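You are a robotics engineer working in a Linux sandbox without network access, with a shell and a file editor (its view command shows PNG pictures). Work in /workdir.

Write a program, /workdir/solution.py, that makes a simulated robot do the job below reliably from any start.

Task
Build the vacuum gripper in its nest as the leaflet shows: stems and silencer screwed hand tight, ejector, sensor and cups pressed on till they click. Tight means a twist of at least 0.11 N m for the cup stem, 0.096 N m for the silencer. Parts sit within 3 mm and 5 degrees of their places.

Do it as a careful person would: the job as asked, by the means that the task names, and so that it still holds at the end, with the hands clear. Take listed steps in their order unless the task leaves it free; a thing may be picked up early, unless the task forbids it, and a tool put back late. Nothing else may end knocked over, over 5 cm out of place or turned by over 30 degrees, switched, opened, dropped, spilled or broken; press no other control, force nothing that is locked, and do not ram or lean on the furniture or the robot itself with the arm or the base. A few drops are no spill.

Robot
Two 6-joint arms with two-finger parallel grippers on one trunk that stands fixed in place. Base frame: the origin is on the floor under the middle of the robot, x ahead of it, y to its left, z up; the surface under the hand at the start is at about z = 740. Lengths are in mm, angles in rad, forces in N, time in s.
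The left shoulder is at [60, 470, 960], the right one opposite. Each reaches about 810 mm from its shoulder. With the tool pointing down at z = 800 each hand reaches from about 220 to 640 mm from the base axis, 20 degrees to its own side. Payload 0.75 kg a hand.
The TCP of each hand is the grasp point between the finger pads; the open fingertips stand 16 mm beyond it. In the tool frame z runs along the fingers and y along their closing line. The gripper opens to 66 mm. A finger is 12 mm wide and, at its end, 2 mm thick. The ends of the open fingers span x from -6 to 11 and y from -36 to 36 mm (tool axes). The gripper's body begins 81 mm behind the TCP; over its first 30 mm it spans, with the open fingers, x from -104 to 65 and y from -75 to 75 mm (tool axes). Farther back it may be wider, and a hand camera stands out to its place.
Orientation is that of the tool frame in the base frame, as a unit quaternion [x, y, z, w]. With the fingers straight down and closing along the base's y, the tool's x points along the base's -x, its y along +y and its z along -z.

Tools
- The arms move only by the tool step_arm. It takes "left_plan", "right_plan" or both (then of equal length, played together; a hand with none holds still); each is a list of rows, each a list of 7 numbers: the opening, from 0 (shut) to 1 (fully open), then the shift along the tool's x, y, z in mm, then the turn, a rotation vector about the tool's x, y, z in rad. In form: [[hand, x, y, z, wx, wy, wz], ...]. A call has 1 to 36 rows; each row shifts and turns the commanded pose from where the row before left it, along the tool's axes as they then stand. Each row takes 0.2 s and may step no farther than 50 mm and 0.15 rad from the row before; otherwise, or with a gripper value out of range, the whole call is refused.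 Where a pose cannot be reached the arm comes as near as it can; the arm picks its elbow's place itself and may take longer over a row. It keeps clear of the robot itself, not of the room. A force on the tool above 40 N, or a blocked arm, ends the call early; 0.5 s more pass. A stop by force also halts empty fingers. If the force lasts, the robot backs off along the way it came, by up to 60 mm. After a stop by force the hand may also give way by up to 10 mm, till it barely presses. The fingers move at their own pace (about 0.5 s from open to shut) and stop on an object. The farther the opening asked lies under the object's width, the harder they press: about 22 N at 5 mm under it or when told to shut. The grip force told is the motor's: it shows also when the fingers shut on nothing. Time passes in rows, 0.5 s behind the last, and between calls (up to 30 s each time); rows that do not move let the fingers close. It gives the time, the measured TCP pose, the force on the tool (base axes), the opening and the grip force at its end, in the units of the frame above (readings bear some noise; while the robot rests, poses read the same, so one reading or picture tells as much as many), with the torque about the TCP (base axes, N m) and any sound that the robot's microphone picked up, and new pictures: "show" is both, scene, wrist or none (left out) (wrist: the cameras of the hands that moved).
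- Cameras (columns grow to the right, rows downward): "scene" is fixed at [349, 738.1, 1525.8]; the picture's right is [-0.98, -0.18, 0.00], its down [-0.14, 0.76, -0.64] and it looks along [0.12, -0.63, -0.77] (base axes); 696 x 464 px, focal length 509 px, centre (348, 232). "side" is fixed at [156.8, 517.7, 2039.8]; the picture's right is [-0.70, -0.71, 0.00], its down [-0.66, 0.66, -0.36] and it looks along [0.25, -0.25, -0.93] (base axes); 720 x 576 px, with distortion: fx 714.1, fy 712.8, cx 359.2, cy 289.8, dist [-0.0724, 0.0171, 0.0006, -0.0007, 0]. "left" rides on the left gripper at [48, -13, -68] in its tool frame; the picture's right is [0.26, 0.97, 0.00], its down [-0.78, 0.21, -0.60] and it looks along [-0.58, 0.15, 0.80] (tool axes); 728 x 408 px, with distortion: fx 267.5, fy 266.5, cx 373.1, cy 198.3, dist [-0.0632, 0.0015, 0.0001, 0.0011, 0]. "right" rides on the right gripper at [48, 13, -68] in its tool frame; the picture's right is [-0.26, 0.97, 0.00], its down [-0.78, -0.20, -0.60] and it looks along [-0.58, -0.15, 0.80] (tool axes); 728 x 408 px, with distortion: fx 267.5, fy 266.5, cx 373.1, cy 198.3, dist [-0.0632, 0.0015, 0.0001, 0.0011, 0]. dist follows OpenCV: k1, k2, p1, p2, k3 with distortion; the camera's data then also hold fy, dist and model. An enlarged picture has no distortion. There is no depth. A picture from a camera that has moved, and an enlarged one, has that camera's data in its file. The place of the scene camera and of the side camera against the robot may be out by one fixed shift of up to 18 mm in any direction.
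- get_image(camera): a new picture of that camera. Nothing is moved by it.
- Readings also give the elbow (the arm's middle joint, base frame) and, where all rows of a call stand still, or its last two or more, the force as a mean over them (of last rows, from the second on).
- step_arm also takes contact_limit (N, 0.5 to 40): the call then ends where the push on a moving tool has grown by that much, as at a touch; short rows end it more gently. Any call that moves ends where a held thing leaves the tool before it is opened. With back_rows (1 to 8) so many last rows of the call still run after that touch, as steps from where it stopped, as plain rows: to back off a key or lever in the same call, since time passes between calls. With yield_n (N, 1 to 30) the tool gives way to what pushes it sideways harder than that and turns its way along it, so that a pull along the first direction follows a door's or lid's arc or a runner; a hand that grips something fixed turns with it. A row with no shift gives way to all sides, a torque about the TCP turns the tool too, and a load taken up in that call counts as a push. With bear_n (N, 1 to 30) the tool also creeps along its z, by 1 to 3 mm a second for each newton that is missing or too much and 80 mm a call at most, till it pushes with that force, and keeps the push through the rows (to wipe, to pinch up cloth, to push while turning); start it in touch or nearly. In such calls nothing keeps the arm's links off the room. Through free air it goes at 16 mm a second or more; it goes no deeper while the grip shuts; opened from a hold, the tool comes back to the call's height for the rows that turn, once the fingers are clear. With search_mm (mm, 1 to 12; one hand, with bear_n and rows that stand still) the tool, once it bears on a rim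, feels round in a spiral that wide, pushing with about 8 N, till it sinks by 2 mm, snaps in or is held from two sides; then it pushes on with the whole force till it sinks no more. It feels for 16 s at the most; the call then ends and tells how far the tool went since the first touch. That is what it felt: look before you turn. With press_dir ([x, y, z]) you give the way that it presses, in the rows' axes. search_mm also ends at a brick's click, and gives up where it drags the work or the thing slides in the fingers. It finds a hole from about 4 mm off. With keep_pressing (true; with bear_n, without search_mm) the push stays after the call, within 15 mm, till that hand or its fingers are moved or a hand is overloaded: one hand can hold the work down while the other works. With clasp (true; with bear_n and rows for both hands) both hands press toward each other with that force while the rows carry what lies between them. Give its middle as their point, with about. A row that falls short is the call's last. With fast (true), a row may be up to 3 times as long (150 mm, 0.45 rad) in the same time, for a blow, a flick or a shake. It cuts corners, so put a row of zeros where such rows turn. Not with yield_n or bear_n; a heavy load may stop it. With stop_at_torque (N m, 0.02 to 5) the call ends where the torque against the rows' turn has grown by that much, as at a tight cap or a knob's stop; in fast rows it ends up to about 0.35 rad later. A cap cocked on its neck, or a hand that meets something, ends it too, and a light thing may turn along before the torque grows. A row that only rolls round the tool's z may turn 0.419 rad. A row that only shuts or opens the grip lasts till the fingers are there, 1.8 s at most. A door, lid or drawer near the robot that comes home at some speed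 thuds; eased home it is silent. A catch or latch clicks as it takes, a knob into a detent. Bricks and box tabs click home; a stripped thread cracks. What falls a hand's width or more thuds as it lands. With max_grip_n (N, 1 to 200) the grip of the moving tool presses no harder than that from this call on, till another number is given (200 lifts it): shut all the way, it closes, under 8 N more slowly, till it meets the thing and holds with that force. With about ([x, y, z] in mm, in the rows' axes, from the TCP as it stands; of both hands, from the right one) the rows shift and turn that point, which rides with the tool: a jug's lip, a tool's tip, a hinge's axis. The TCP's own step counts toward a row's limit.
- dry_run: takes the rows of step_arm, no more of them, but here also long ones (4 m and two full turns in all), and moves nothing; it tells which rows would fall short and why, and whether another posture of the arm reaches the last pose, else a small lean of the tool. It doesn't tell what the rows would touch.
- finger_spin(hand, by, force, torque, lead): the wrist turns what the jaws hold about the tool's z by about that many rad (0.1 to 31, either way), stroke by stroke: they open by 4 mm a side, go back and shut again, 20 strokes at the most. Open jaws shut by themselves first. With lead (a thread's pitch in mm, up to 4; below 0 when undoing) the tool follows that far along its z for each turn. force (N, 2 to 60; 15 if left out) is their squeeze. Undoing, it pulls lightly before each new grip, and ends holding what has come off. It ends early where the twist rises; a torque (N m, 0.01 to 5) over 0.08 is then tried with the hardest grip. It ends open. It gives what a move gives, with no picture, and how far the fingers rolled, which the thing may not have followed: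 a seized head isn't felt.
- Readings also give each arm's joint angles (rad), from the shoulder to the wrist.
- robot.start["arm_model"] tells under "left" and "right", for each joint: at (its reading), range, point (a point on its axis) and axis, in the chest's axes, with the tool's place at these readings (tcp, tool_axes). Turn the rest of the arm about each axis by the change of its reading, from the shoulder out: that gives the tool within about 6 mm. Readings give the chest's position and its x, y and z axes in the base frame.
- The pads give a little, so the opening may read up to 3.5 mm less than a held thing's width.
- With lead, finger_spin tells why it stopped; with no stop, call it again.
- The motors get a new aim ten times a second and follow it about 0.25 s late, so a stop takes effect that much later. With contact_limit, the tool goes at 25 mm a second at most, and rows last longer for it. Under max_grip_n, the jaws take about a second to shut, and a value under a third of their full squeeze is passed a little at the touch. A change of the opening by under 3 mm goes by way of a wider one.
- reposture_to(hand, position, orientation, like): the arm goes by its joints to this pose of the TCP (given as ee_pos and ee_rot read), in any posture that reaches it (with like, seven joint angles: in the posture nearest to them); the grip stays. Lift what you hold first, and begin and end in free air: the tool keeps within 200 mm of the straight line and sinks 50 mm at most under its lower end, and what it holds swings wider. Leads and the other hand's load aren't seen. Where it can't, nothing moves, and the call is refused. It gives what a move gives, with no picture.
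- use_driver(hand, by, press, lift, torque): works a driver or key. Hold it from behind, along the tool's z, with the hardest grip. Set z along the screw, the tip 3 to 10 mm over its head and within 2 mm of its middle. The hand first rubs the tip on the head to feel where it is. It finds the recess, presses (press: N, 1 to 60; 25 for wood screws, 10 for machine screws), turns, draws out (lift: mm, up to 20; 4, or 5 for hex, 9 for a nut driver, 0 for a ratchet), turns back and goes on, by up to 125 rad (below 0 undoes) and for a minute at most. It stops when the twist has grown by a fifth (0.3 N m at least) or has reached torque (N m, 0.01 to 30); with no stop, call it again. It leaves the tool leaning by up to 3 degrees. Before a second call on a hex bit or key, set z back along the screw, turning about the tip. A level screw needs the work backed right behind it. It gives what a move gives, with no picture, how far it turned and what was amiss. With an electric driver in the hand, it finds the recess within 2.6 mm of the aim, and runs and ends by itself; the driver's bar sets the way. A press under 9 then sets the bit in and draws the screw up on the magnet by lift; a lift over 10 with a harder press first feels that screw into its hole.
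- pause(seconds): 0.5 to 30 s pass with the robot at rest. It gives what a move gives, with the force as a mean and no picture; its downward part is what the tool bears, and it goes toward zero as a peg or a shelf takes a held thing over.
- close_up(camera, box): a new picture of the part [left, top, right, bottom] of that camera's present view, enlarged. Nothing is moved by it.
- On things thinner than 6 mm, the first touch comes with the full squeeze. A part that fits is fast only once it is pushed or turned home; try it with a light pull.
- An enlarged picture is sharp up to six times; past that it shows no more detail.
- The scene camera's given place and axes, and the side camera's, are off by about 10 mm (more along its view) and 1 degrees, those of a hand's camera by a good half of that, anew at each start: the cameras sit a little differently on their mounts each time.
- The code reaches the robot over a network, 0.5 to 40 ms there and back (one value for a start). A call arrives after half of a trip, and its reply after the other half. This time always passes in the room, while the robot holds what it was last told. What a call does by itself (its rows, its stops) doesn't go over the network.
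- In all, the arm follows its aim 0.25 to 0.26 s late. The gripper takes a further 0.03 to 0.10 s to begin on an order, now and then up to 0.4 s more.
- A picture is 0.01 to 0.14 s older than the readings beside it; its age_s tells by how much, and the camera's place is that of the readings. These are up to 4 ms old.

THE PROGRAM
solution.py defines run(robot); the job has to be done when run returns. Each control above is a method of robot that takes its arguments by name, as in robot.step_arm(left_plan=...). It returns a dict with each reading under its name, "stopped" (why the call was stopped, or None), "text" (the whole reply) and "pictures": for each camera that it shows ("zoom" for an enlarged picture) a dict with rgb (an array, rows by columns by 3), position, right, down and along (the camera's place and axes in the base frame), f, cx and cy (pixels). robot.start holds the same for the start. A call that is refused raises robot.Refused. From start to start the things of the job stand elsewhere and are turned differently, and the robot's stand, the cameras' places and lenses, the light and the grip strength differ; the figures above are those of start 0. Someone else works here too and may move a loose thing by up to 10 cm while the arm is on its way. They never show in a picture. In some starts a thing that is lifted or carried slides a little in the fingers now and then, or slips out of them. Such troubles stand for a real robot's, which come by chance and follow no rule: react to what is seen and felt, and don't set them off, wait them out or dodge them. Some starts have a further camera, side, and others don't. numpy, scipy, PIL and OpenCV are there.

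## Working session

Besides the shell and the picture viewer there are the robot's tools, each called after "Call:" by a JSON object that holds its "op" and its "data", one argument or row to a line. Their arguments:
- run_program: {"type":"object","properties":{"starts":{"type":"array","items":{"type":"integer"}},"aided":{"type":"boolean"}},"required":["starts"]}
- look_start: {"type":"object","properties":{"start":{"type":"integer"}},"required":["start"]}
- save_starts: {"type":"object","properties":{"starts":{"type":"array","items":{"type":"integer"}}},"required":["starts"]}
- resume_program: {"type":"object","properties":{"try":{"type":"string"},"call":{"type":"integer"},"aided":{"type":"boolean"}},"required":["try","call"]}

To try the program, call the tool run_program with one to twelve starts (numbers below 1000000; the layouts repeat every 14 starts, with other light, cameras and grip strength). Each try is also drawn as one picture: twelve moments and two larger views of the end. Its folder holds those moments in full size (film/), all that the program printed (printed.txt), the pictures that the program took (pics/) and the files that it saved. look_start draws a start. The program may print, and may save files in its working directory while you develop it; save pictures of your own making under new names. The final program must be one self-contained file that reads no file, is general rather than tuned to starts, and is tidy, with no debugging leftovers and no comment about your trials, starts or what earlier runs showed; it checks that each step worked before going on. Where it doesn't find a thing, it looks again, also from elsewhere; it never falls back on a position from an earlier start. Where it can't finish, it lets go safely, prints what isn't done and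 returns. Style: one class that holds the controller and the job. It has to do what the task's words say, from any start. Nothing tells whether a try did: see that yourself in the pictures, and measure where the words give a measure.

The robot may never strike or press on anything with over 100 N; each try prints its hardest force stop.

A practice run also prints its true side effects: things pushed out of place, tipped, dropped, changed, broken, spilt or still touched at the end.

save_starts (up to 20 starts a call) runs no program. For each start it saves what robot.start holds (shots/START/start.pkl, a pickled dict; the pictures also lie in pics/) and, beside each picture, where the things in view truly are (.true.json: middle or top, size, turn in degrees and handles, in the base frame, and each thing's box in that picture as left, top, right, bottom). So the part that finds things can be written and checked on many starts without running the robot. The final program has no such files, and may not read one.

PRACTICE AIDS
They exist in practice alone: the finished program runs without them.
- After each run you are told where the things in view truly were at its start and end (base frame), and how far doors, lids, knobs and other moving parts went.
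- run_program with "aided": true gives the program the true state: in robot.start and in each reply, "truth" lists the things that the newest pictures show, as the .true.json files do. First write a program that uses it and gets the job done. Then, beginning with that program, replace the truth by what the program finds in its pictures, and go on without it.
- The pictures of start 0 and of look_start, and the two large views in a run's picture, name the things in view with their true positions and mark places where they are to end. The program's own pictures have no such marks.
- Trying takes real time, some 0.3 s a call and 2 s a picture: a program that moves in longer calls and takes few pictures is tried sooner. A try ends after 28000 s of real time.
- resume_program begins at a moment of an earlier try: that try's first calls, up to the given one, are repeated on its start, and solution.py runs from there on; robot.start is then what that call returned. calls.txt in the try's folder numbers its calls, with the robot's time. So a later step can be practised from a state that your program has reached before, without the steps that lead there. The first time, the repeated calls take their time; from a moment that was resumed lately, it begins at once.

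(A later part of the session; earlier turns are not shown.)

Call:
{"op": "run_program", "data": {
  "starts": [0],
  "aided": true
}}

```text
start 0: the program ran to its end; ended at 0 s after 9 calls; force stops 0; side effects: none; picture: runs/002_start0/film.png
truly, at the start (base frame, mm): silencer middle [539.0, 382.0, 770.0], turned -95.0 degrees; ejector cartridge middle [544.0, 436.0, 764.0], turned -95.0 degrees; vacuum sensor middle [535.0, 329.0, 766.0], turned -95.0 degrees; cup stem middle [414.0, 479.0, 771.0], turned -101.0 degrees; cup stem middle [404.0, 432.0, 771.0], turned -101.0 degrees; cup stem middle [395.0, 385.0, 771.0], turned -101.0 degrees; cup stem middle [385.0, 337.0, 771.0], turned -101.0 degrees; suction cup middle [479.0, -10.0, 773.0], turned -76.0 degrees; suction cup middle [495.0, -74.0, 773.0], turned -76.0 degrees; suction cup middle [510.0, -138.0, 773.0], turned -76.0 degrees; suction cup middle [526.0, -202.0, 773.0], turned -76.0 degrees; cup holder middle [502.0, -106.0, 752.0], turned -76.0 degrees; gripper frame middle [524.0, 150.0, 771.0], turned -90.0 degrees; stem holder middle [399.0, 408.0, 749.0], turned -101.0 degrees; fittings holder middle [539.0, 382.0, 749.0], turned -95.0 degrees
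truly, at the end (base frame, mm): silencer middle [539.0, 382.0, 770.0], turned -95.0 degrees; ejector cartridge middle [544.0, 436.0, 764.0], turned -95.0 degrees; vacuum sensor middle [535.0, 329.0, 766.0], turned -95.0 degrees; cup stem middle [414.0, 479.0, 771.0], turned -101.0 degrees; cup stem middle [404.0, 432.0, 771.0], turned -101.0 degrees; cup stem middle [395.0, 385.0, 771.0], turned -101.0 degrees; cup stem middle [385.0, 337.0, 771.0], turned -101.0 degrees; suction cup middle [479.0, -10.0, 773.0], turned -76.0 degrees; suction cup middle [495.0, -74.0, 773.0], turned -76.0 degrees; suction cup middle [510.0, -138.0, 773.0], turned -76.0 degrees; suction cup middle [526.0, -202.0, 773.0], turned -76.0 degrees; cup holder middle [502.0, -106.0, 752.0], turned -76.0 degrees; gripper frame middle [524.0, 150.0, 771.0], turned -90.0 degrees; stem holder middle [399.0, 408.0, 749.0], turned -101.0 degrees; fittings holder middle [539.0, 382.0, 749.0], turned -95.0 degrees
ize': [186.0, 128.0, 46.0], 'yaw': -90.0, 'tilt': 0, 'foot_top_z': [748.0, 794.0]}, {'name': 'stem holder', 'centre': [399.0, 408.0, 749.0], 'size': [192.0, 42.0, 18.0], 'yaw': -101.0, 'tilt': 0, 'foot_top_z': [740.0, 758.0]}, {'name': 'fittings holder', 'centre': [539.0, 382.0, 749.0], 'size': [162.0, 42.0, 18.0], 'yaw': -95.0, 'tilt': 0, 'foot_top_z': [740.0, 758.0]}]
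['Refused', 'start']
leaf {'position': array([ 156.8,  517.7, 2039.8]), 'right': array([-0.7031, -0.7111,  0.    ]), 'down': array([-0.6646,  0.657 , -0.3559]), 'along': array([ 0.2531, -0.2502, -0.9345]), 'f': 1765.0, 'cx': 684.4, 'cy': 528.2, 'age_s': 0.075, 'rgb': (579, 720, 3)}
leaf {'position': array([ 156.8,  517.7, 2039.8]), 'right': array([-0.7031, -0.7111,  0.    ]), 'down': array([-0.6646,  0.657 , -0.3559]), 'along': array([ 0.2531, -0.2502, -0.9345]), 'f': 3122.4, 'cx': 1194.8, 'cy': 709.2, 'age_s': 0.105, 'rgb': (579, 720, 3)}
leaf {'position': array([ 156.8,  517.7, 2039.8]), 'right': array([-0.7031, -0.7111,  0.    ]), 'down': array([-0.6646,  0.657 , -0.3559]), 'along': array([ 0.2531, -0.2502, -0.9345]), 'f': 3533.9, 'cx': 705.1, 'cy': 1024.5, 'age_s': 0.078, 'rgb': (579, 720, 3)}
leaf {'position': array([ 156.8,  517.7, 2039.8]), 'right': array([-0.7031, -0.7111,  0.    ]), 'down': array([-0.6646,  0.657 , -0.3559]), 'along': array([ 0.2531, -0.2502, -0.9345]), 'f': 3728.9, 'cx': 644.0, 'cy': 682.1, 'age_s': 0.098, 'rgb': (579, 720, 3)}
leaf {'position': array([ 156.8,  517.7, 2039.8]), 'right': array([-0.7031, -0.7111,  0.    ]), 'down': array([-0.6646,  0.657 , -0.3559]), 'along': array([ 0.2531, -0.2502, -0.9345]), 'f': 3628.4, 'cx': 1173.5, 'cy': 455.1, 'age_s': 0.095, 'rgb': (579, 720, 3)}
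frame {'position': array([ 349. ,  738.1, 1525.8]), 'right': array([-0.9832, -0.1827,  0.    ]), 'down': array([-0.1408,  0.7575, -0.6374]), 'along': array([ 0.1165, -0.6267, -0.7705]), 'f': 2361.6, 'cx': 487.2, 'cy': 218.1, 'age_s': 0.075, 'rgb': (464, 696, 3)}
fit {'position': array([ 349. ,  738.1, 1525.8]), 'right': array([-0.9832, -0.1827,  0.    ]), 'down': array([-0.1408,  0.7575, -0.6374]), 'along': array([ 0.1165, -0.6267, -0.7705]), 'f': 1628.7, 'cx': 437.6, 'cy': -217.6, 'age_s': 0.095, 'rgb': (464, 696, 3)}
cups {'position': array([ 349. ,  738.1, 1525.8]), 'right': array([-0.9832, -0.1827,  0.    ]), 'down': array([-0.1408,  0.7575, -0.6374]), 'along': array([ 0.1165, -0.6267, -0.7705]), 'f': 2361.6, 'cx': 315.5, 'cy': 589.3, 'age_s': 0.082, 'rgb': (464, 696, 3)}
taken
```

```bash
cd /workdir; ls runs/002_start0 runs/002_start0/pics; cat runs/002_start0/calls.txt; python3 -c "
import cv2,numpy as np,glob
f=sorted(glob.glob('runs/002_start0/pics/*zoom*.png'))
print(f)
I=[cv2.imread(x) for x in f]
cv2.imwrite('view/a.png',np.vstack([np.hstack(I[1:3]),np.hstack([I[4],I[3]])]))
cv2.imwrite('view/b.png',np.vstack([np.hstack(I[5:7]),np.hstack([I[7],cv2.resize(I[0],(696,464))])]))
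"
```

```text
runs/002_start0:
calls.txt
film
film.png
pics
printed.txt
solution.py

runs/002_start0/pics:
000_left.json
000_left.png
000_right.json
000_right.png
000_scene.json
000_scene.png
000_side.json
000_side.png
001_zoom.json
001_zoom.png
002_zoom.json
002_zoom.png
003_zoom.json
003_zoom.png
004_zoom.json
004_zoom.png
005_zoom.json
005_zoom.png
006_zoom.json
006_zoom.png
007_zoom.json
007_zoom.png
008_zoom.json
008_zoom.png
009_left.json
009_left.png
1 0.1 s close_up
2 0.1 s close_up
3 0.2 s close_up
4 0.2 s close_up
5 0.2 s close_up
6 0.2 s close_up
7 0.3 s close_up
8 0.3 s close_up
9 0.3 s get_image
['runs/002_start0/pics/001_zoom.png', 'runs/002_start0/pics/002_zoom.png', 'runs/002_start0/pics/003_zoom.png', 'runs/002_start0/pics/004_zoom.png', 'runs/002_start0/pics/005_zoom.png', 'runs/002_start0/pics/006_zoom.png', 'runs/002_start0/pics/007_zoom.png', 'runs/002_start0/pics/008_zoom.png']
```

View /workdir/view/a.png

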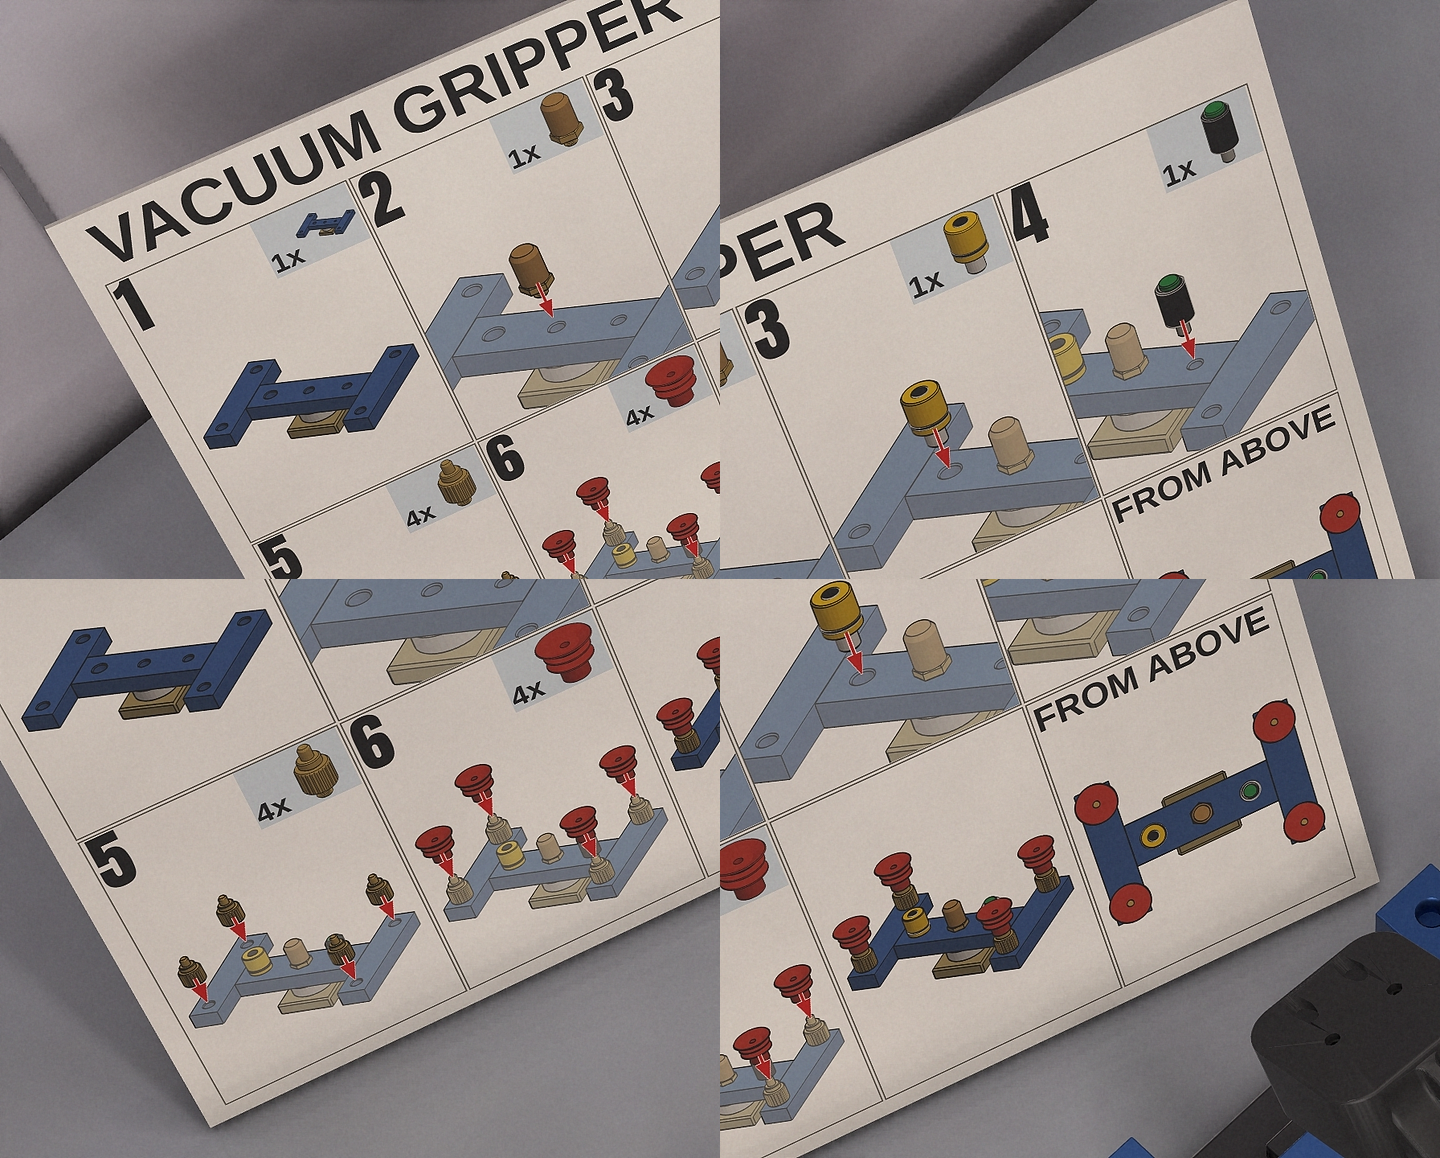

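View /workdir/view/b.png

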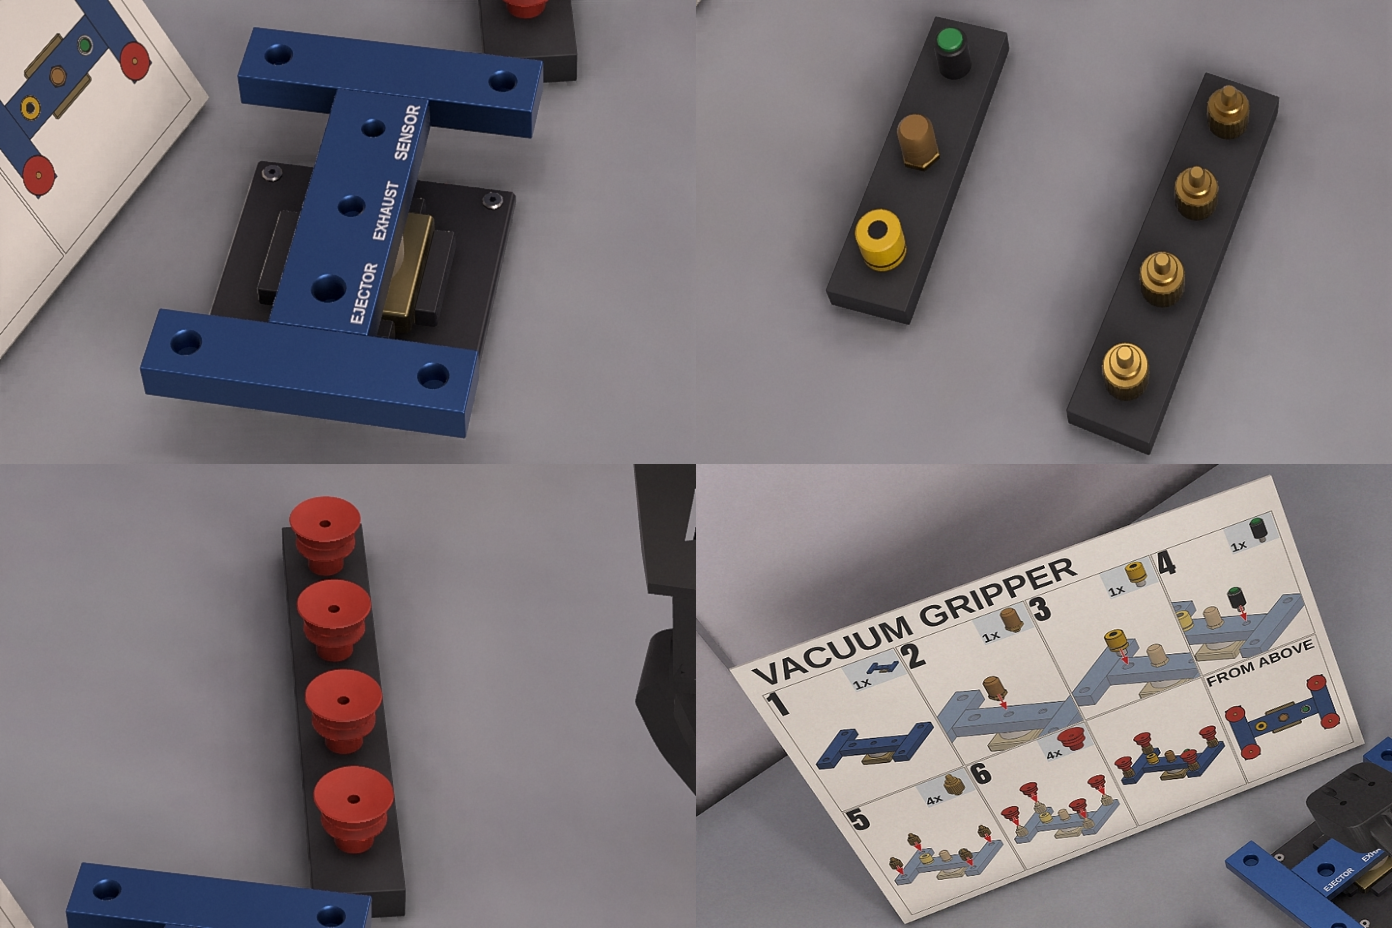

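```bash
cd /workdir; mkdir -p dev logs; cat > dev/rec.py <<'EOF'
"""Development only: wraps the robot and records every call."""
import pickle, os, time, copy, numpy as np, cv2
class Rec:
    def __init__(self, robot, name):
        self._r=robot; self.start=robot.start; self.Refused=robot.Refused
        self._log=[]; self._name=name; self.n=0
        self._add('start',{},robot.start)
    def _add(self,name,kw,r):
        q={k:v for k,v in r.items() if k!='pictures'}
        q['pictures']={c:{k:v for k,v in p.items() if k!='rgb'} for c,p in (r.get('pictures') or {}).items()}
        self._log.append(dict(n=self.n,call=name,kw=copy.deepcopy(kw),r=q))
    def note(self,**kw):
        self._log.append(dict(n=self.n,call='note',kw=copy.deepcopy(kw),r={}))
    def __getattr__(self,name):
        f=getattr(self._r,name)
        def g(**kw):
            self.n+=1
            try: r=f(**kw)
            except self.Refused as e:
                self._log.append(dict(n=self.n,call=name,kw=kw,r={'refused':str(e)})); raise
            self._add(name,kw,r); return r
        return g
    def save(self):
        pickle.dump(self._log,open(self._name+'.pkl','wb'))
EOF
cat > solution.py <<'EOF'
import sys, os; sys.path.insert(0,'/workdir/dev')
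import numpy as np, cv2
from scipy.spatial.transform import Rotation as Ro
from rec import Rec
np.set_printoptions(precision=2,suppress=True,linewidth=200)
def pose(r,h='left'): return np.array(r[h+'_ee_pos']), Ro.from_quat(r[h+'_ee_rot']).as_matrix()
def rows(p0,R0,p1,R1,g,mm=25,rad=0.1):
    w=Ro.from_matrix(R0.T@R1).as_rotvec()
    n=int(max(1,np.ceil(np.linalg.norm(p1-p0)/mm),np.ceil(np.linalg.norm(w)/rad)))
    out=[];R=R0
    for i in range(n):
        out.append([g,*map(float,R.T@(p1-p0)/n),*map(float,w/n)]); R=R@Ro.from_rotvec(w/n).as_matrix()
    return out
def ori(yaw,tilt):
    return (Ro.from_euler('z',yaw,degrees=True)*Ro.from_euler('y',180-tilt,degrees=True)).as_matrix()
def run(robot):
    print(os.getcwd())
    rb=Rec(robot,'log')
    p,R=pose(rb.start)
    print(rb.dry_run(left_plan=rows(p,R,np.array([574,72,815.]),ori(-35,0),1,mm=100,rad=.3))['text'])
    def go(p1,R1,g=1,**kw):
        nonlocal p,R
        p1=np.array(p1,float)
        r=rb.step_arm(left_plan=rows(p,R,p1,R1,g),**kw); p,R=p1,R1
        a,A=pose(r)
        print(rb.n,r['time'],'cmd',p,'err',a-p,np.degrees(Ro.from_matrix(A@R.T).as_rotvec()),'F',r['left_ft_force'],r['left_torque'],r['left_joint angles'],r['stopped'])
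        return r
    r=go([500,170,900],ori(-30,0),show='both'); print(r['text']); print(r.keys())
    for d in [(0,0,0),(1,0,0),(1,0,0),(1,0,0),(1,0,0),(1,0,0),(1,0,0),(-1,0,0),(-1,0,0),(-1,0,0),(-1,0,0),(-1,0,0),(-1,0,0),(0,0,2),(0,0,2),(0,0,2),(0,0,2),(0,0,2),(0,0,-2),(0,0,-2),(0,0,-2),(0,0,-2),(0,0,-2)]:
        go(p+d,R)
    go([520,160,850],ori(-30,0),show='wrist')
    rb.close_up(camera='left',box=[200,100,550,300])
    rb.close_up(camera='scene',box=[220,40,460,260])
    go([520,160,850],ori(0,0),g=0.33,show='both')
    rb.close_up(camera='scene',box=[220,40,460,260])
    go([520,160,850],ori(-90,0),g=0.,show='both')
    rb.close_up(camera='scene',box=[220,40,460,260])
    go([560,90,860],ori(-38,30),g=0.5,show='both')
    rb.close_up(camera='scene',box=[260,60,500,280])
    rb.save()
EOF
```

```text
(no output)
```

Call:
{"op": "run_program", "data": {
  "starts": [0]
}}

```text
start 0: the program ran to its end; ended at 29 s after 34 calls; force stops 0; side effects: none; picture: runs/003_start0/film.png
truly, at the start (base frame, mm): silencer middle [539.0, 382.0, 770.0], turned -95.0 degrees; ejector cartridge middle [544.0, 436.0, 764.0], turned -95.0 degrees; vacuum sensor middle [535.0, 329.0, 766.0], turned -95.0 degrees; cup stem middle [414.0, 479.0, 771.0], turned -101.0 degrees; cup stem middle [404.0, 432.0, 771.0], turned -101.0 degrees; cup stem middle [395.0, 385.0, 771.0], turned -101.0 degrees; cup stem middle [385.0, 337.0, 771.0], turned -101.0 degrees; suction cup middle [479.0, -10.0, 773.0], turned -76.0 degrees; suction cup middle [495.0, -74.0, 773.0], turned -76.0 degrees; suction cup middle [510.0, -138.0, 773.0], turned -76.0 degrees; suction cup middle [526.0, -202.0, 773.0], turned -76.0 degrees; cup holder middle [502.0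, -106.0, 752.0], turned -76.0 degrees; gripper frame middle [524.0, 150.0, 771.0], turned -90.0 degrees; stem holder middle [399.0, 408.0, 749.0], turned -101.0 degrees; fittings holder middle [539.0, 382.0, 749.0], turned -95.0 degrees
truly, at the end (base frame, mm): silencer middle [539.0, 382.0, 770.0], turned -95.0 degrees; ejector cartridge middle [544.0, 436.0, 764.0], turned -95.0 degrees; vacuum sensor middle [535.0, 329.0, 766.0], turned -95.0 degrees; cup stem middle [414.0, 479.0, 771.0], turned -101.0 degrees; cup stem middle [404.0, 432.0, 771.0], turned -101.0 degrees; cup stem middle [395.0, 385.0, 771.0], turned -101.0 degrees; cup stem middle [385.0, 337.0, 771.0], turned -101.0 degrees; suction cup middle [479.0, -10.0, 773.0], turned -76.0 degrees; suction cup middle [495.0, -74.0, 773.0], turned -76.0 degrees; suction cup middle [510.0, -138.0, 773.0], turned -76.0 degrees; suction cup middle [526.0, -202.0, 773.0], turned -76.0 degrees; gripper frame middle [524.0, 150.0, 771.0], turned -90.0 degrees; cup holder middle [502.0, -106.0, 752.0], turned -76.0 degrees; leaflet middle [768.0, 229.0, 873.0], turned -108.0 degrees; fittings holder middle [539.0, 382.0, 749.0], turned -95.0 degrees; stem holder middle [399.0, 408.0, 749.0], turned -101.0 degrees
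 0.3] [0.12, 0.14, 0.02] [0.595, 0.717, 0.0, 1.035, 0.002, 1.407, 0.072] None
15 12.4 cmd [500. 170. 900.] err [ 1.   0.7 -8. ] [0.6  0.91 0.09] F [10.3, -6.9, 0.0] [0.12, 0.17, -0.01] [0.595, 0.717, 0.0, 1.04, 0.002, 1.403, 0.072] None
16 13.1 cmd [500. 170. 902.] err [  0.7   0.9 -10.5] [0.6  0.91 0.09] F [6.9, -3.8, -1.8] [-0.04, -0.1, -0.03] [0.595, 0.716, 0.0, 1.042, 0.002, 1.403, 0.072] None
17 13.8 cmd [500. 170. 904.] err [  0.1   1.3 -12.3] [0.69 1.24 0.09] F [3.4, -2.3, -3.8] [-0.11, -0.13, -0.04] [0.595, 0.716, 0.0, 1.044, 0.002, 1.407, 0.072] None
18 14.5 cmd [500. 170. 906.] err [ -0.3   1.5 -14.1] [0.72 1.35 0.09] F [4.0, -2.1, -3.3] [-0.07, -0.16, 0.03] [0.595, 0.716, 0.0, 1.042, 0.002, 1.41, 0.072] None
19 15.2 cmd [500. 170. 908.] err [ -0.7   2.1 -14.5] [0.83 1.32 0.09] F [-0.1, -0.2, -4.6] [-0.12, -0.13, 0.04] [0.595, 0.716, 0.0, 1.038, 0.002, 1.417, 0.072] None
20 15.9 cmd [500. 170. 910.] err [ -1.3   1.9 -15.6] [0.86 1.43 0.09] F [2.0, 0.0, -4.1] [-0.11, -0.18, -0.01] [0.595, 0.714, 0.0, 1.037, 0.002, 1.422, 0.072] None
21 16.6 cmd [500. 170. 908.] err [ -1.    1.8 -13.4] [0.86 1.43 0.09] F [3.3, -1.9, -3.4] [0.0, -0.01, -0.01] [0.595, 0.714, 0.0, 1.035, 0.002, 1.422, 0.073] None
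22 17.4 cmd [500. 170. 906.] err [ -0.6   1.5 -11.2] [0.83 1.32 0.09] F [4.9, -2.2, -1.4] [0.13, 0.15, 0.0] [0.595, 0.714, 0.0, 1.035, 0.002, 1.421, 0.073] None
23 18.1 cmd [500. 170. 904.] err [ 0.4  0.7 -9.6] [0.6  0.91 0.09] F [10.3, -6.1, 0.5] [0.1, 0.15, 0.0] [0.595, 0.714, 0.0, 1.037, 0.002, 1.412, 0.073] None
24 18.8 cmd [500. 170. 902.] err [ 0.8  0.7 -8.1] [0.6  0.91 0.09] F [9.3, -6.1, 0.1] [0.13, 0.15, 0.01] [0.595, 0.714, 0.0, 1.038, 0.002, 1.408, 0.073] None
25 19.5 cmd [500. 170. 900.] err [-0.1  1.2 -8. ] [0.6  0.91 0.09] F [5.5, -3.5, -1.1] [0.07, 0.13, 0.0] [0.595, 0.714, 0.0, 1.047, 0.002, 1.401, 0.073] None
26 20.6 cmd [520. 160. 850.] err [-2.8 -0.6  1.2] [0.12 0.44 0.09] F [-9.6, 5.8, 0.7] [0.13, 0.15, 0.0] [0.595, 0.833, 0.0, 0.963, 0.002, 1.354, 0.072] None
29 22.4 cmd [520. 160. 850.] err [-1.  -1.5  0.7] [ 0.    0.11 -0.34] F [-5.2, 3.0, 1.2] [0.15, 0.18, -0.02] [0.595, 0.836, 0.0, 0.96, 0.002, 1.349, 0.588] None
31 26.1 cmd [520. 160. 850.] err [ 0.1 -0.9 -2.1] [ 0.24  0.08 -0.  ] F [5.7, -4.3, 0.5] [0.11, 0.11, -0.02] [0.595, 0.843, 0.0, 0.955, -0.002, 1.347, -0.976] None
33 29.0 cmd [560.  90. 860.] err [ -0.4   2.1 -15.9] [1.07 1.36 0.2 ] F [10.4, -8.4, -2.5] [0.03, 0.17, -0.02] [0.646, 0.78, 0.0, 1.173, 0.01, 0.696, -0.021] None
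```

```bash
cd /workdir; ls runs/003_start0 runs/003_start0/pics | tr '\n' ' '; head -c 4500 runs/003_start0/printed.txt; python3 -c "
import cv2,numpy as np,glob
d='runs/003_start0/pics/'
f=sorted(glob.glob(d+'*zoom*.png'))
print(f)
I=[cv2.imread(x) for x in f]
cv2.imwrite('view/a.png',np.vstack([np.hstack(I[1:3]),np.hstack([I[3],I[4]])]))
f=sorted(glob.glob(d+'*left*.png'))[1:]
print(f)
I=[cv2.imread(x) for x in f]+[I[0]]
cv2.imwrite('view/b.png',np.vstack([np.hstack(I[0:2]),np.hstack(I[2:4]),np.hstack(I[4:6])]))
"
```

```text
runs/003_start0: calls.txt film film.png log.pkl pics printed.txt solution.py  runs/003_start0/pics: 000_left.json 000_left.png 000_right.json 000_right.png 000_scene.json 000_scene.png 000_side.json 000_side.png 002_left.json 002_left.png 002_scene.json 002_scene.png 028_left.json 028_left.png 030_zoom.json 030_zoom.png 031_zoom.json 031_zoom.png 032_left.json 032_left.png 032_scene.json 032_scene.png 033_zoom.json 033_zoom.png 034_left.json 034_left.png 034_scene.json 034_scene.png 035_zoom.json 035_zoom.png 036_left.json 036_left.png 036_scene.json 036_scene.png 037_zoom.json 037_zoom.png /workdir/runs/003_start0
left hand would fall short: row 5 (row 5: the arm is stretched; short by 75.0 mm and 0.105 rad; no clear posture reaches the last pose from here; it does with the tool turned by [-0.297, -0.436, 0.0] rad about the base axes)
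2 3.2 cmd [500. 170. 900.] err [-1.9 -1.4  0.8] [0.09 0.33 0.09] F [-6.7, 4.4, -1.0] [-0.03, -0.07, 0.03] [0.602, 0.695, 0.0, 1.051, 0.002, 1.403, 0.079] None
time: 3.2
left_ee_pos: [498.1, 168.6, 900.8]
left_ee_rot: [0.258, 0.966, 0.0, -0.003]
left_ft_force: [-6.7, 4.4, -1.0]
left_torque: [-0.03, -0.07, 0.03]
left_gripper_width: 65.9
left_finger_force: 0.1
left_joint angles: [0.602, 0.695, 0.0, 1.051, 0.002, 1.403, 0.079]
left_elbow: [256.0, 335.1, 1151.9]
right_ee_pos: [289.0, 6.2, 1032.6]
right_ee_rot: [-0.001, 1.0, -0.008, -0.004]
right_ft_force: [-0.4, -1.0, -0.8]
right_torque: [0.04, 0.06, -0.01]
right_gripper_width: 65.9
right_finger_force: 0.1
right_joint angles: [1.122, 0.735, 0.0, 0.531, 0.0, 1.892, 1.119]
right_elbow: [166.0, -249.1, 1142.9]
left joints allow a turn about the tool's z of: [3.142, -2.967]
chest position: [0.0, -0.1, 960.0]
chest axes: [[1.0, 0.0, 0.0], [0.0, 1.0, 0.0], [0.0, 0.0, 1.0]]
dict_keys(['stopped', 'text', 'time', 'left_ee_pos', 'left_ee_rot', 'left_ft_force', 'left_torque', 'left_gripper_width', 'left_finger_force', 'left_joint angles', 'left_elbow', 'right_ee_pos', 'right_ee_rot', 'right_ft_force', 'right_torque', 'right_gripper_width', 'right_finger_force', 'right_joint angles', 'right_elbow', "left joints allow a turn about the tool's z of", 'chest position', 'chest axes', 'pictures'])
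3 4.0 cmd [500. 170. 900.] err [-1.8 -1.3  0.7] [0.09 0.33 0.09] F [-2.2, -0.4, 1.4] [0.11, 0.18, 0.0] [0.602, 0.695, 0.0, 1.051, 0.002, 1.401, 0.079] None
4 4.7 cmd [501. 170. 900.] err [-1.6 -1.8  0.7] [0.06 0.22 0.09] F [-9.6, 5.7, -1.0] [-0.04, -0.11, 0.0] [0.6, 0.696, 0.0, 1.047, 0.002, 1.401, 0.079] None
5 5.4 cmd [502. 170. 900.] err [-1.6 -1.4  0.6] [-0.08  0.14  0.09] F [-8.6, 5.8, -0.3] [-0.11, -0.16, 0.01] [0.599, 0.698, 0.0, 1.044, 0.002, 1.401, 0.077] None
6 6.1 cmd [503. 170. 900.] err [-1.2 -1.9  0.5] [-0.08  0.14  0.09] F [-9.1, 6.8, -1.9] [-0.12, -0.18, 0.02] [0.599, 0.703, 0.0, 1.035, 0.002, 1.407, 0.075] None
7 6.8 cmd [504. 170. 900.] err [-1.3 -1.3  0.7] [-0.08  0.14  0.09] F [-9.4, 6.3, -1.5] [-0.08, -0.16, 0.0] [0.597, 0.707, 0.0, 1.03, 0.002, 1.408, 0.073] None
8 7.5 cmd [505. 170. 900.] err [-0.9 -2.2  0.8] [-0.11  0.03  0.09] F [-9.2, 6.7, -2.1] [-0.11, -0.18, -0.01] [0.597, 0.712, 0.0, 1.018, 0.002, 1.412, 0.073] None
9 8.2 cmd [506. 170. 900.] err [-0.8 -2.2  0.9] [-0.11  0.03  0.09] F [-10.3, 7.1, -0.7] [-0.13, -0.14, -0.02] [0.595, 0.716, 0.0, 1.012, 0.002, 1.415, 0.072] None
10 8.9 cmd [505. 170. 900.] err [ 0.3 -2.2  0.9] [-0.11  0.03  0.09] F [-2.2, 1.4, 2.4] [0.12, 0.08, 0.01] [0.595, 0.716, 0.0, 1.011, 0.002, 1.415, 0.072] None
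11 9.6 cmd [504. 170. 900.] err [ 1.4 -2.3  0.8] [-0.11  0.03  0.09] F [2.4, -2.3, 1.7] [0.09, 0.17, -0.02] [0.595, 0.716, 0.0, 1.011, 0.002, 1.415, 0.072] None
12 10.3 cmd [503. 170. 900.] err [ 1.3 -1.5 -1.3] [0.09 0.33 0.09] F [4.6, -3.0, 2.1] [0.1, 0.15, 0.03] [0.595, 0.716, 0.0, 1.018, 0.002, 1.414, 0.072] None
13 11.0 cmd [502. 170. 900.] err [ 0.9 -0.5 -4.6] [0.15 0.55 0.09] F [6.6, -4.4, 0.9] [0.12, 0.14, 0.02] [0.595, 0.717, 0.0, 1.028, 0.002, 1.408, 0.072] None
14 11.7 cmd [501. 170. 900.] err [ 0.8  0.4 -6.6] [0.35 0.86 0.09] F [8.2, -6.0, 0.3] [0.12, 0.14, 0.02] [0.595, 0.717, 0.0, 1.035, 0.002, 1.407, 0.072] None
15 12.4 cmd [500. 170. 900.] err [ 1.   0.7 -8. ] [0.6  0.91 0.09] F [10.3, -6.9, 0.0] [0.12, 0.17, -0.01] [0.595, 0.717, 0.0, 1.04, 0.002, 1.403, 0.072] None
16 13.1 cmd [500. 170. 902.] err [  0.7   0.9 -10.5] [0.6  0.91 0.09] F [6.9, -3.8, -1.8] [-0.04, -0.1, -0.03] [0.595, 0.716, 0.0, 1.042, 0.002, 1.403, 0.072] None
17 13.8 cmd [500. 170. 904.] err [  0.1   1.3 -12.3] [0.69 1.24 0.09] F [3.4, -2.3, -3.8] [-0.11, -0.13, -0.04] [0.595, 0.716, 0.0, 1.044, 0.002, 1.407, 0.072] None
18 14.5 cmd [500. 170. 906.] err [ -0.3   1.5 -14.1] [0.72 1.35 0.09] F [4.0, -2.1, -3.3] [-0.07, -0.16, 0.03] [0.595, 0.716, 0.0, 1.042, 0.002, 1.41, 0.072] None
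19 15.2 cmd [500. 170. 908.] err [ -0.7   2.1 -14.5] [0.83 1.32 0.09] F [-0.1, -0.2, -4.6] [-0.12, -0.13, 0.04] [0.595, 0.716, 0.0, 1.038, 0.002, 1.417, 0.072] None
20 15.9 cmd [500. 170. 910.] err [ -1.3   1.9 -15.6] [0.86 1.43 0.09] F [2.0, 0.0, -4.1] [-0.11, -0.18, -0.01] [0.595, 0.714, 0.0, 1.037, 0.002, 1.422, 0.072] None
21 16.['runs/003_start0/pics/030_zoom.png', 'runs/003_start0/pics/031_zoom.png', 'runs/003_start0/pics/033_zoom.png', 'runs/003_start0/pics/035_zoom.png', 'runs/003_start0/pics/037_zoom.png']
['runs/003_start0/pics/002_left.png', 'runs/003_start0/pics/028_left.png', 'runs/003_start0/pics/032_left.png', 'runs/003_start0/pics/034_left.png', 'runs/003_start0/pics/036_left.png']Traceback (most recent call last):
  File "<string>", line 11, in <module>
    cv2.imwrite('view/b.png',np.vstack([np.hstack(I[0:2]),np.hstack(I[2:4]),np.hstack(I[4:6])]))
                                                                            ~~~~~~~~~^^^^^^^^
    return _nx.concatenate(arrs, 1, dtype=dtype, casting=casting)
           ~~~~~~~~~~~~~~~^^^^^^^^^^^^^^^^^^^^^^^^^^^^^^^^^^^^^^^
ValueError: all the input array dimensions except for the concatenation axis must match exactly, but along dimension 0, the array at index 0 has size 408 and the array at index 1 has size 409
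```

View /workdir/view/a.png

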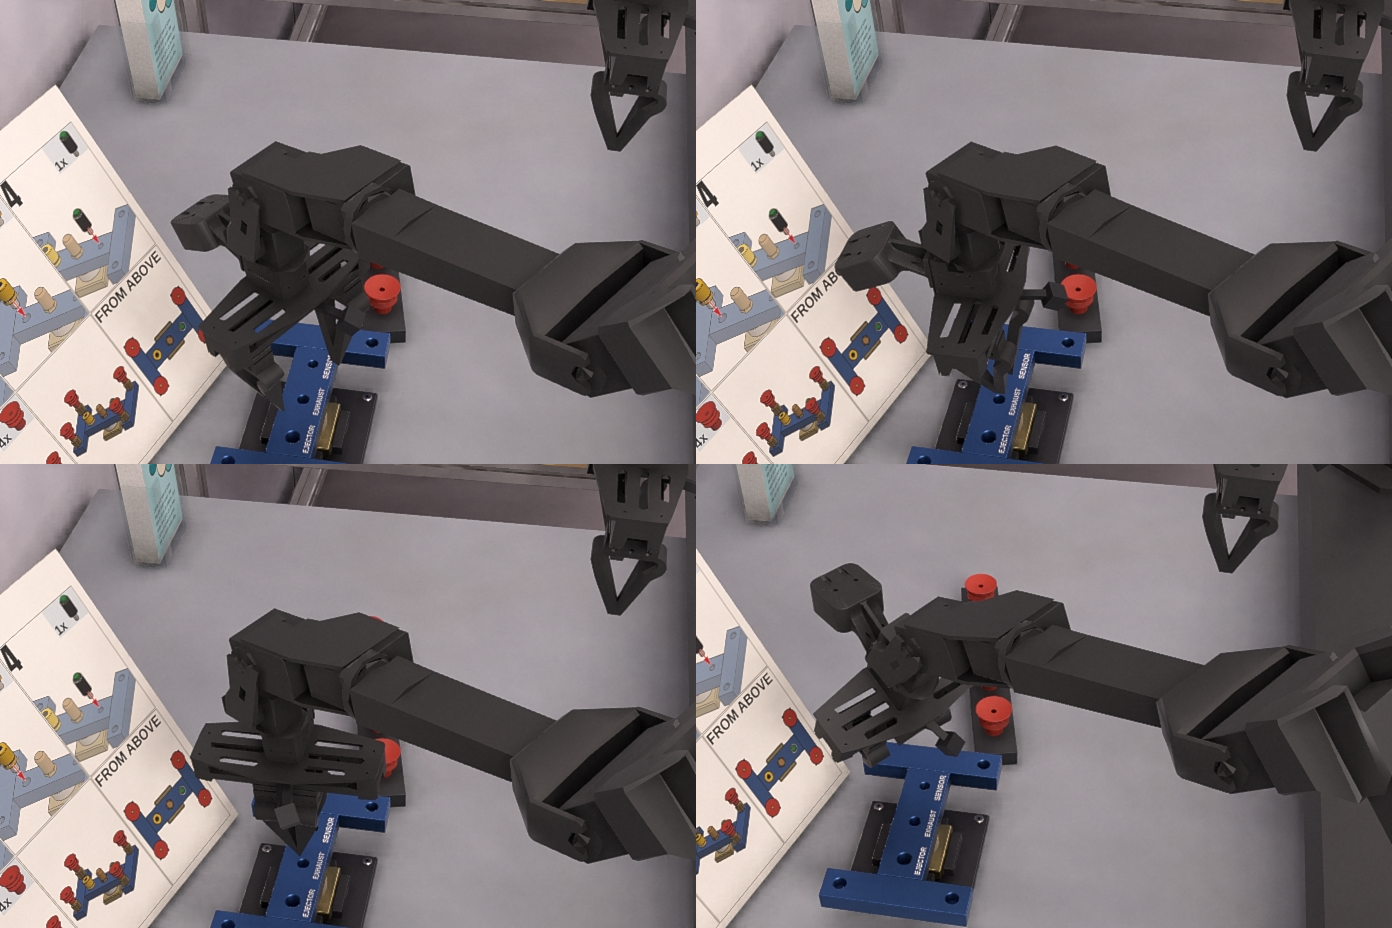

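View /workdir/view/b.png

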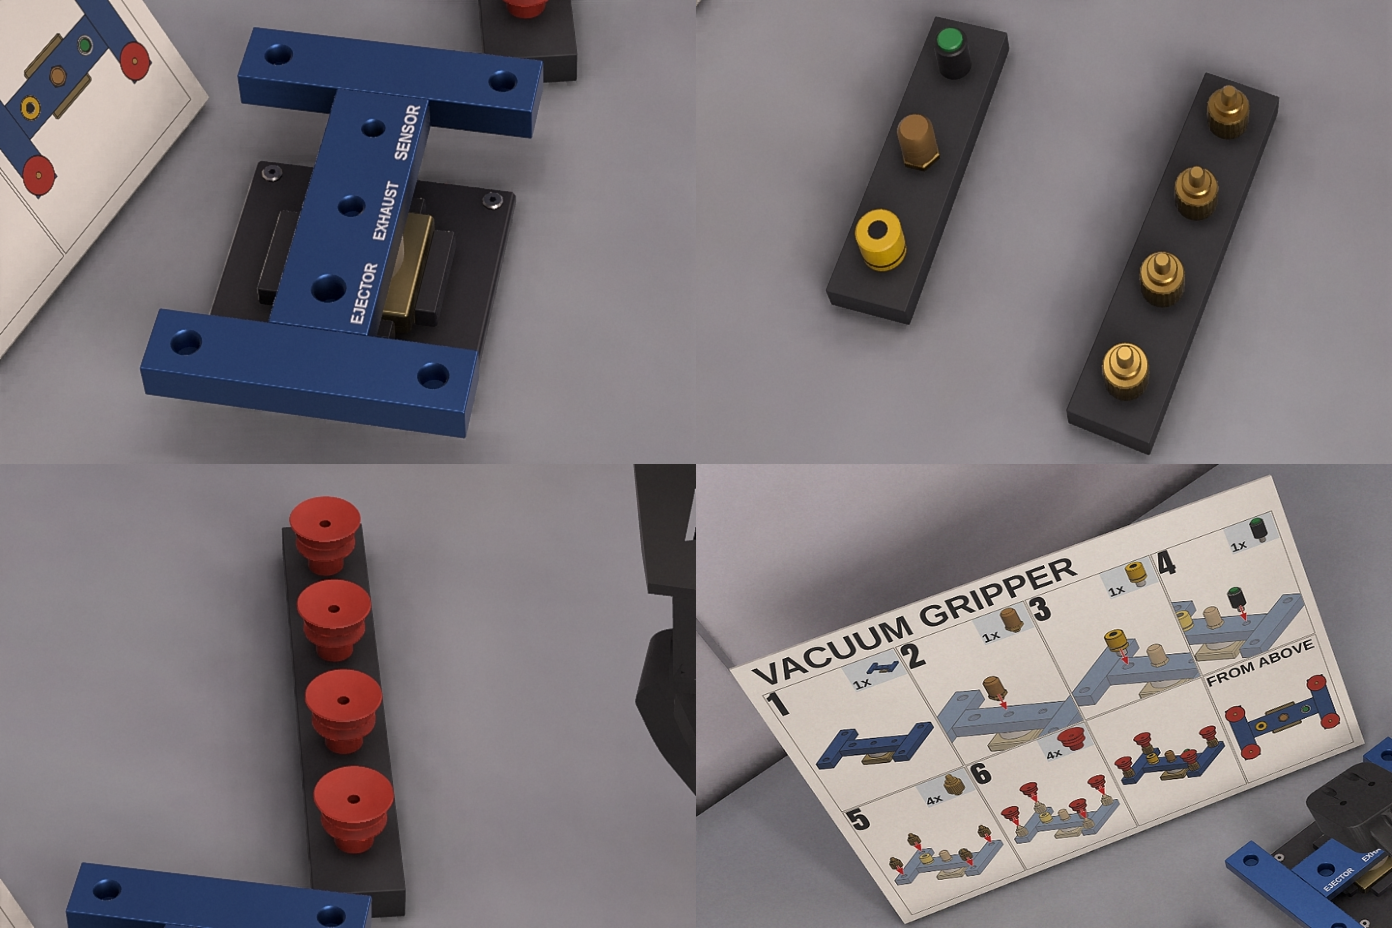

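```bash
cd /workdir; cat > dev/mont.py <<'EOF'
import sys,cv2,numpy as np,os
def mont(I,out,cols=2,w=None,labels=None):
    I=[cv2.imread(x) if isinstance(x,str) else x for x in I]
    w=w or max(i.shape[1] for i in I)
    I=[cv2.resize(i,(w,int(i.shape[0]*w/i.shape[1])),interpolation=cv2.INTER_AREA) for i in I]
    if labels:
        for i,l in zip(I,labels): cv2.putText(i,l,(4,14),0,0.45,(0,255,255),1,cv2.LINE_AA)
    rows=[]
    for k in range(0,len(I),cols):
        L=I[k:k+cols]; h=max(i.shape[0] for i in L); r=np.zeros((h,w*cols,3),np.uint8)
        for j,i in enumerate(L): r[:i.shape[0],j*w:(j+1)*w]=i
        rows.append(r)
    cv2.imwrite(out,np.vstack(rows))
if __name__=='__main__':
    cols=int(sys.argv[1]); w=int(sys.argv[2]); f=sys.argv[3:]
    mont(f,'/workdir/view/m.png',cols,w,[os.path.basename(x)[:-4] for x in f])
EOF
cd runs/003_start0/pics; python3 /workdir/dev/mont.py 2 728 002_left.png 028_left.png 032_left.png 034_left.png 036_left.png 030_zoom.png
```

```text
(no output)
```

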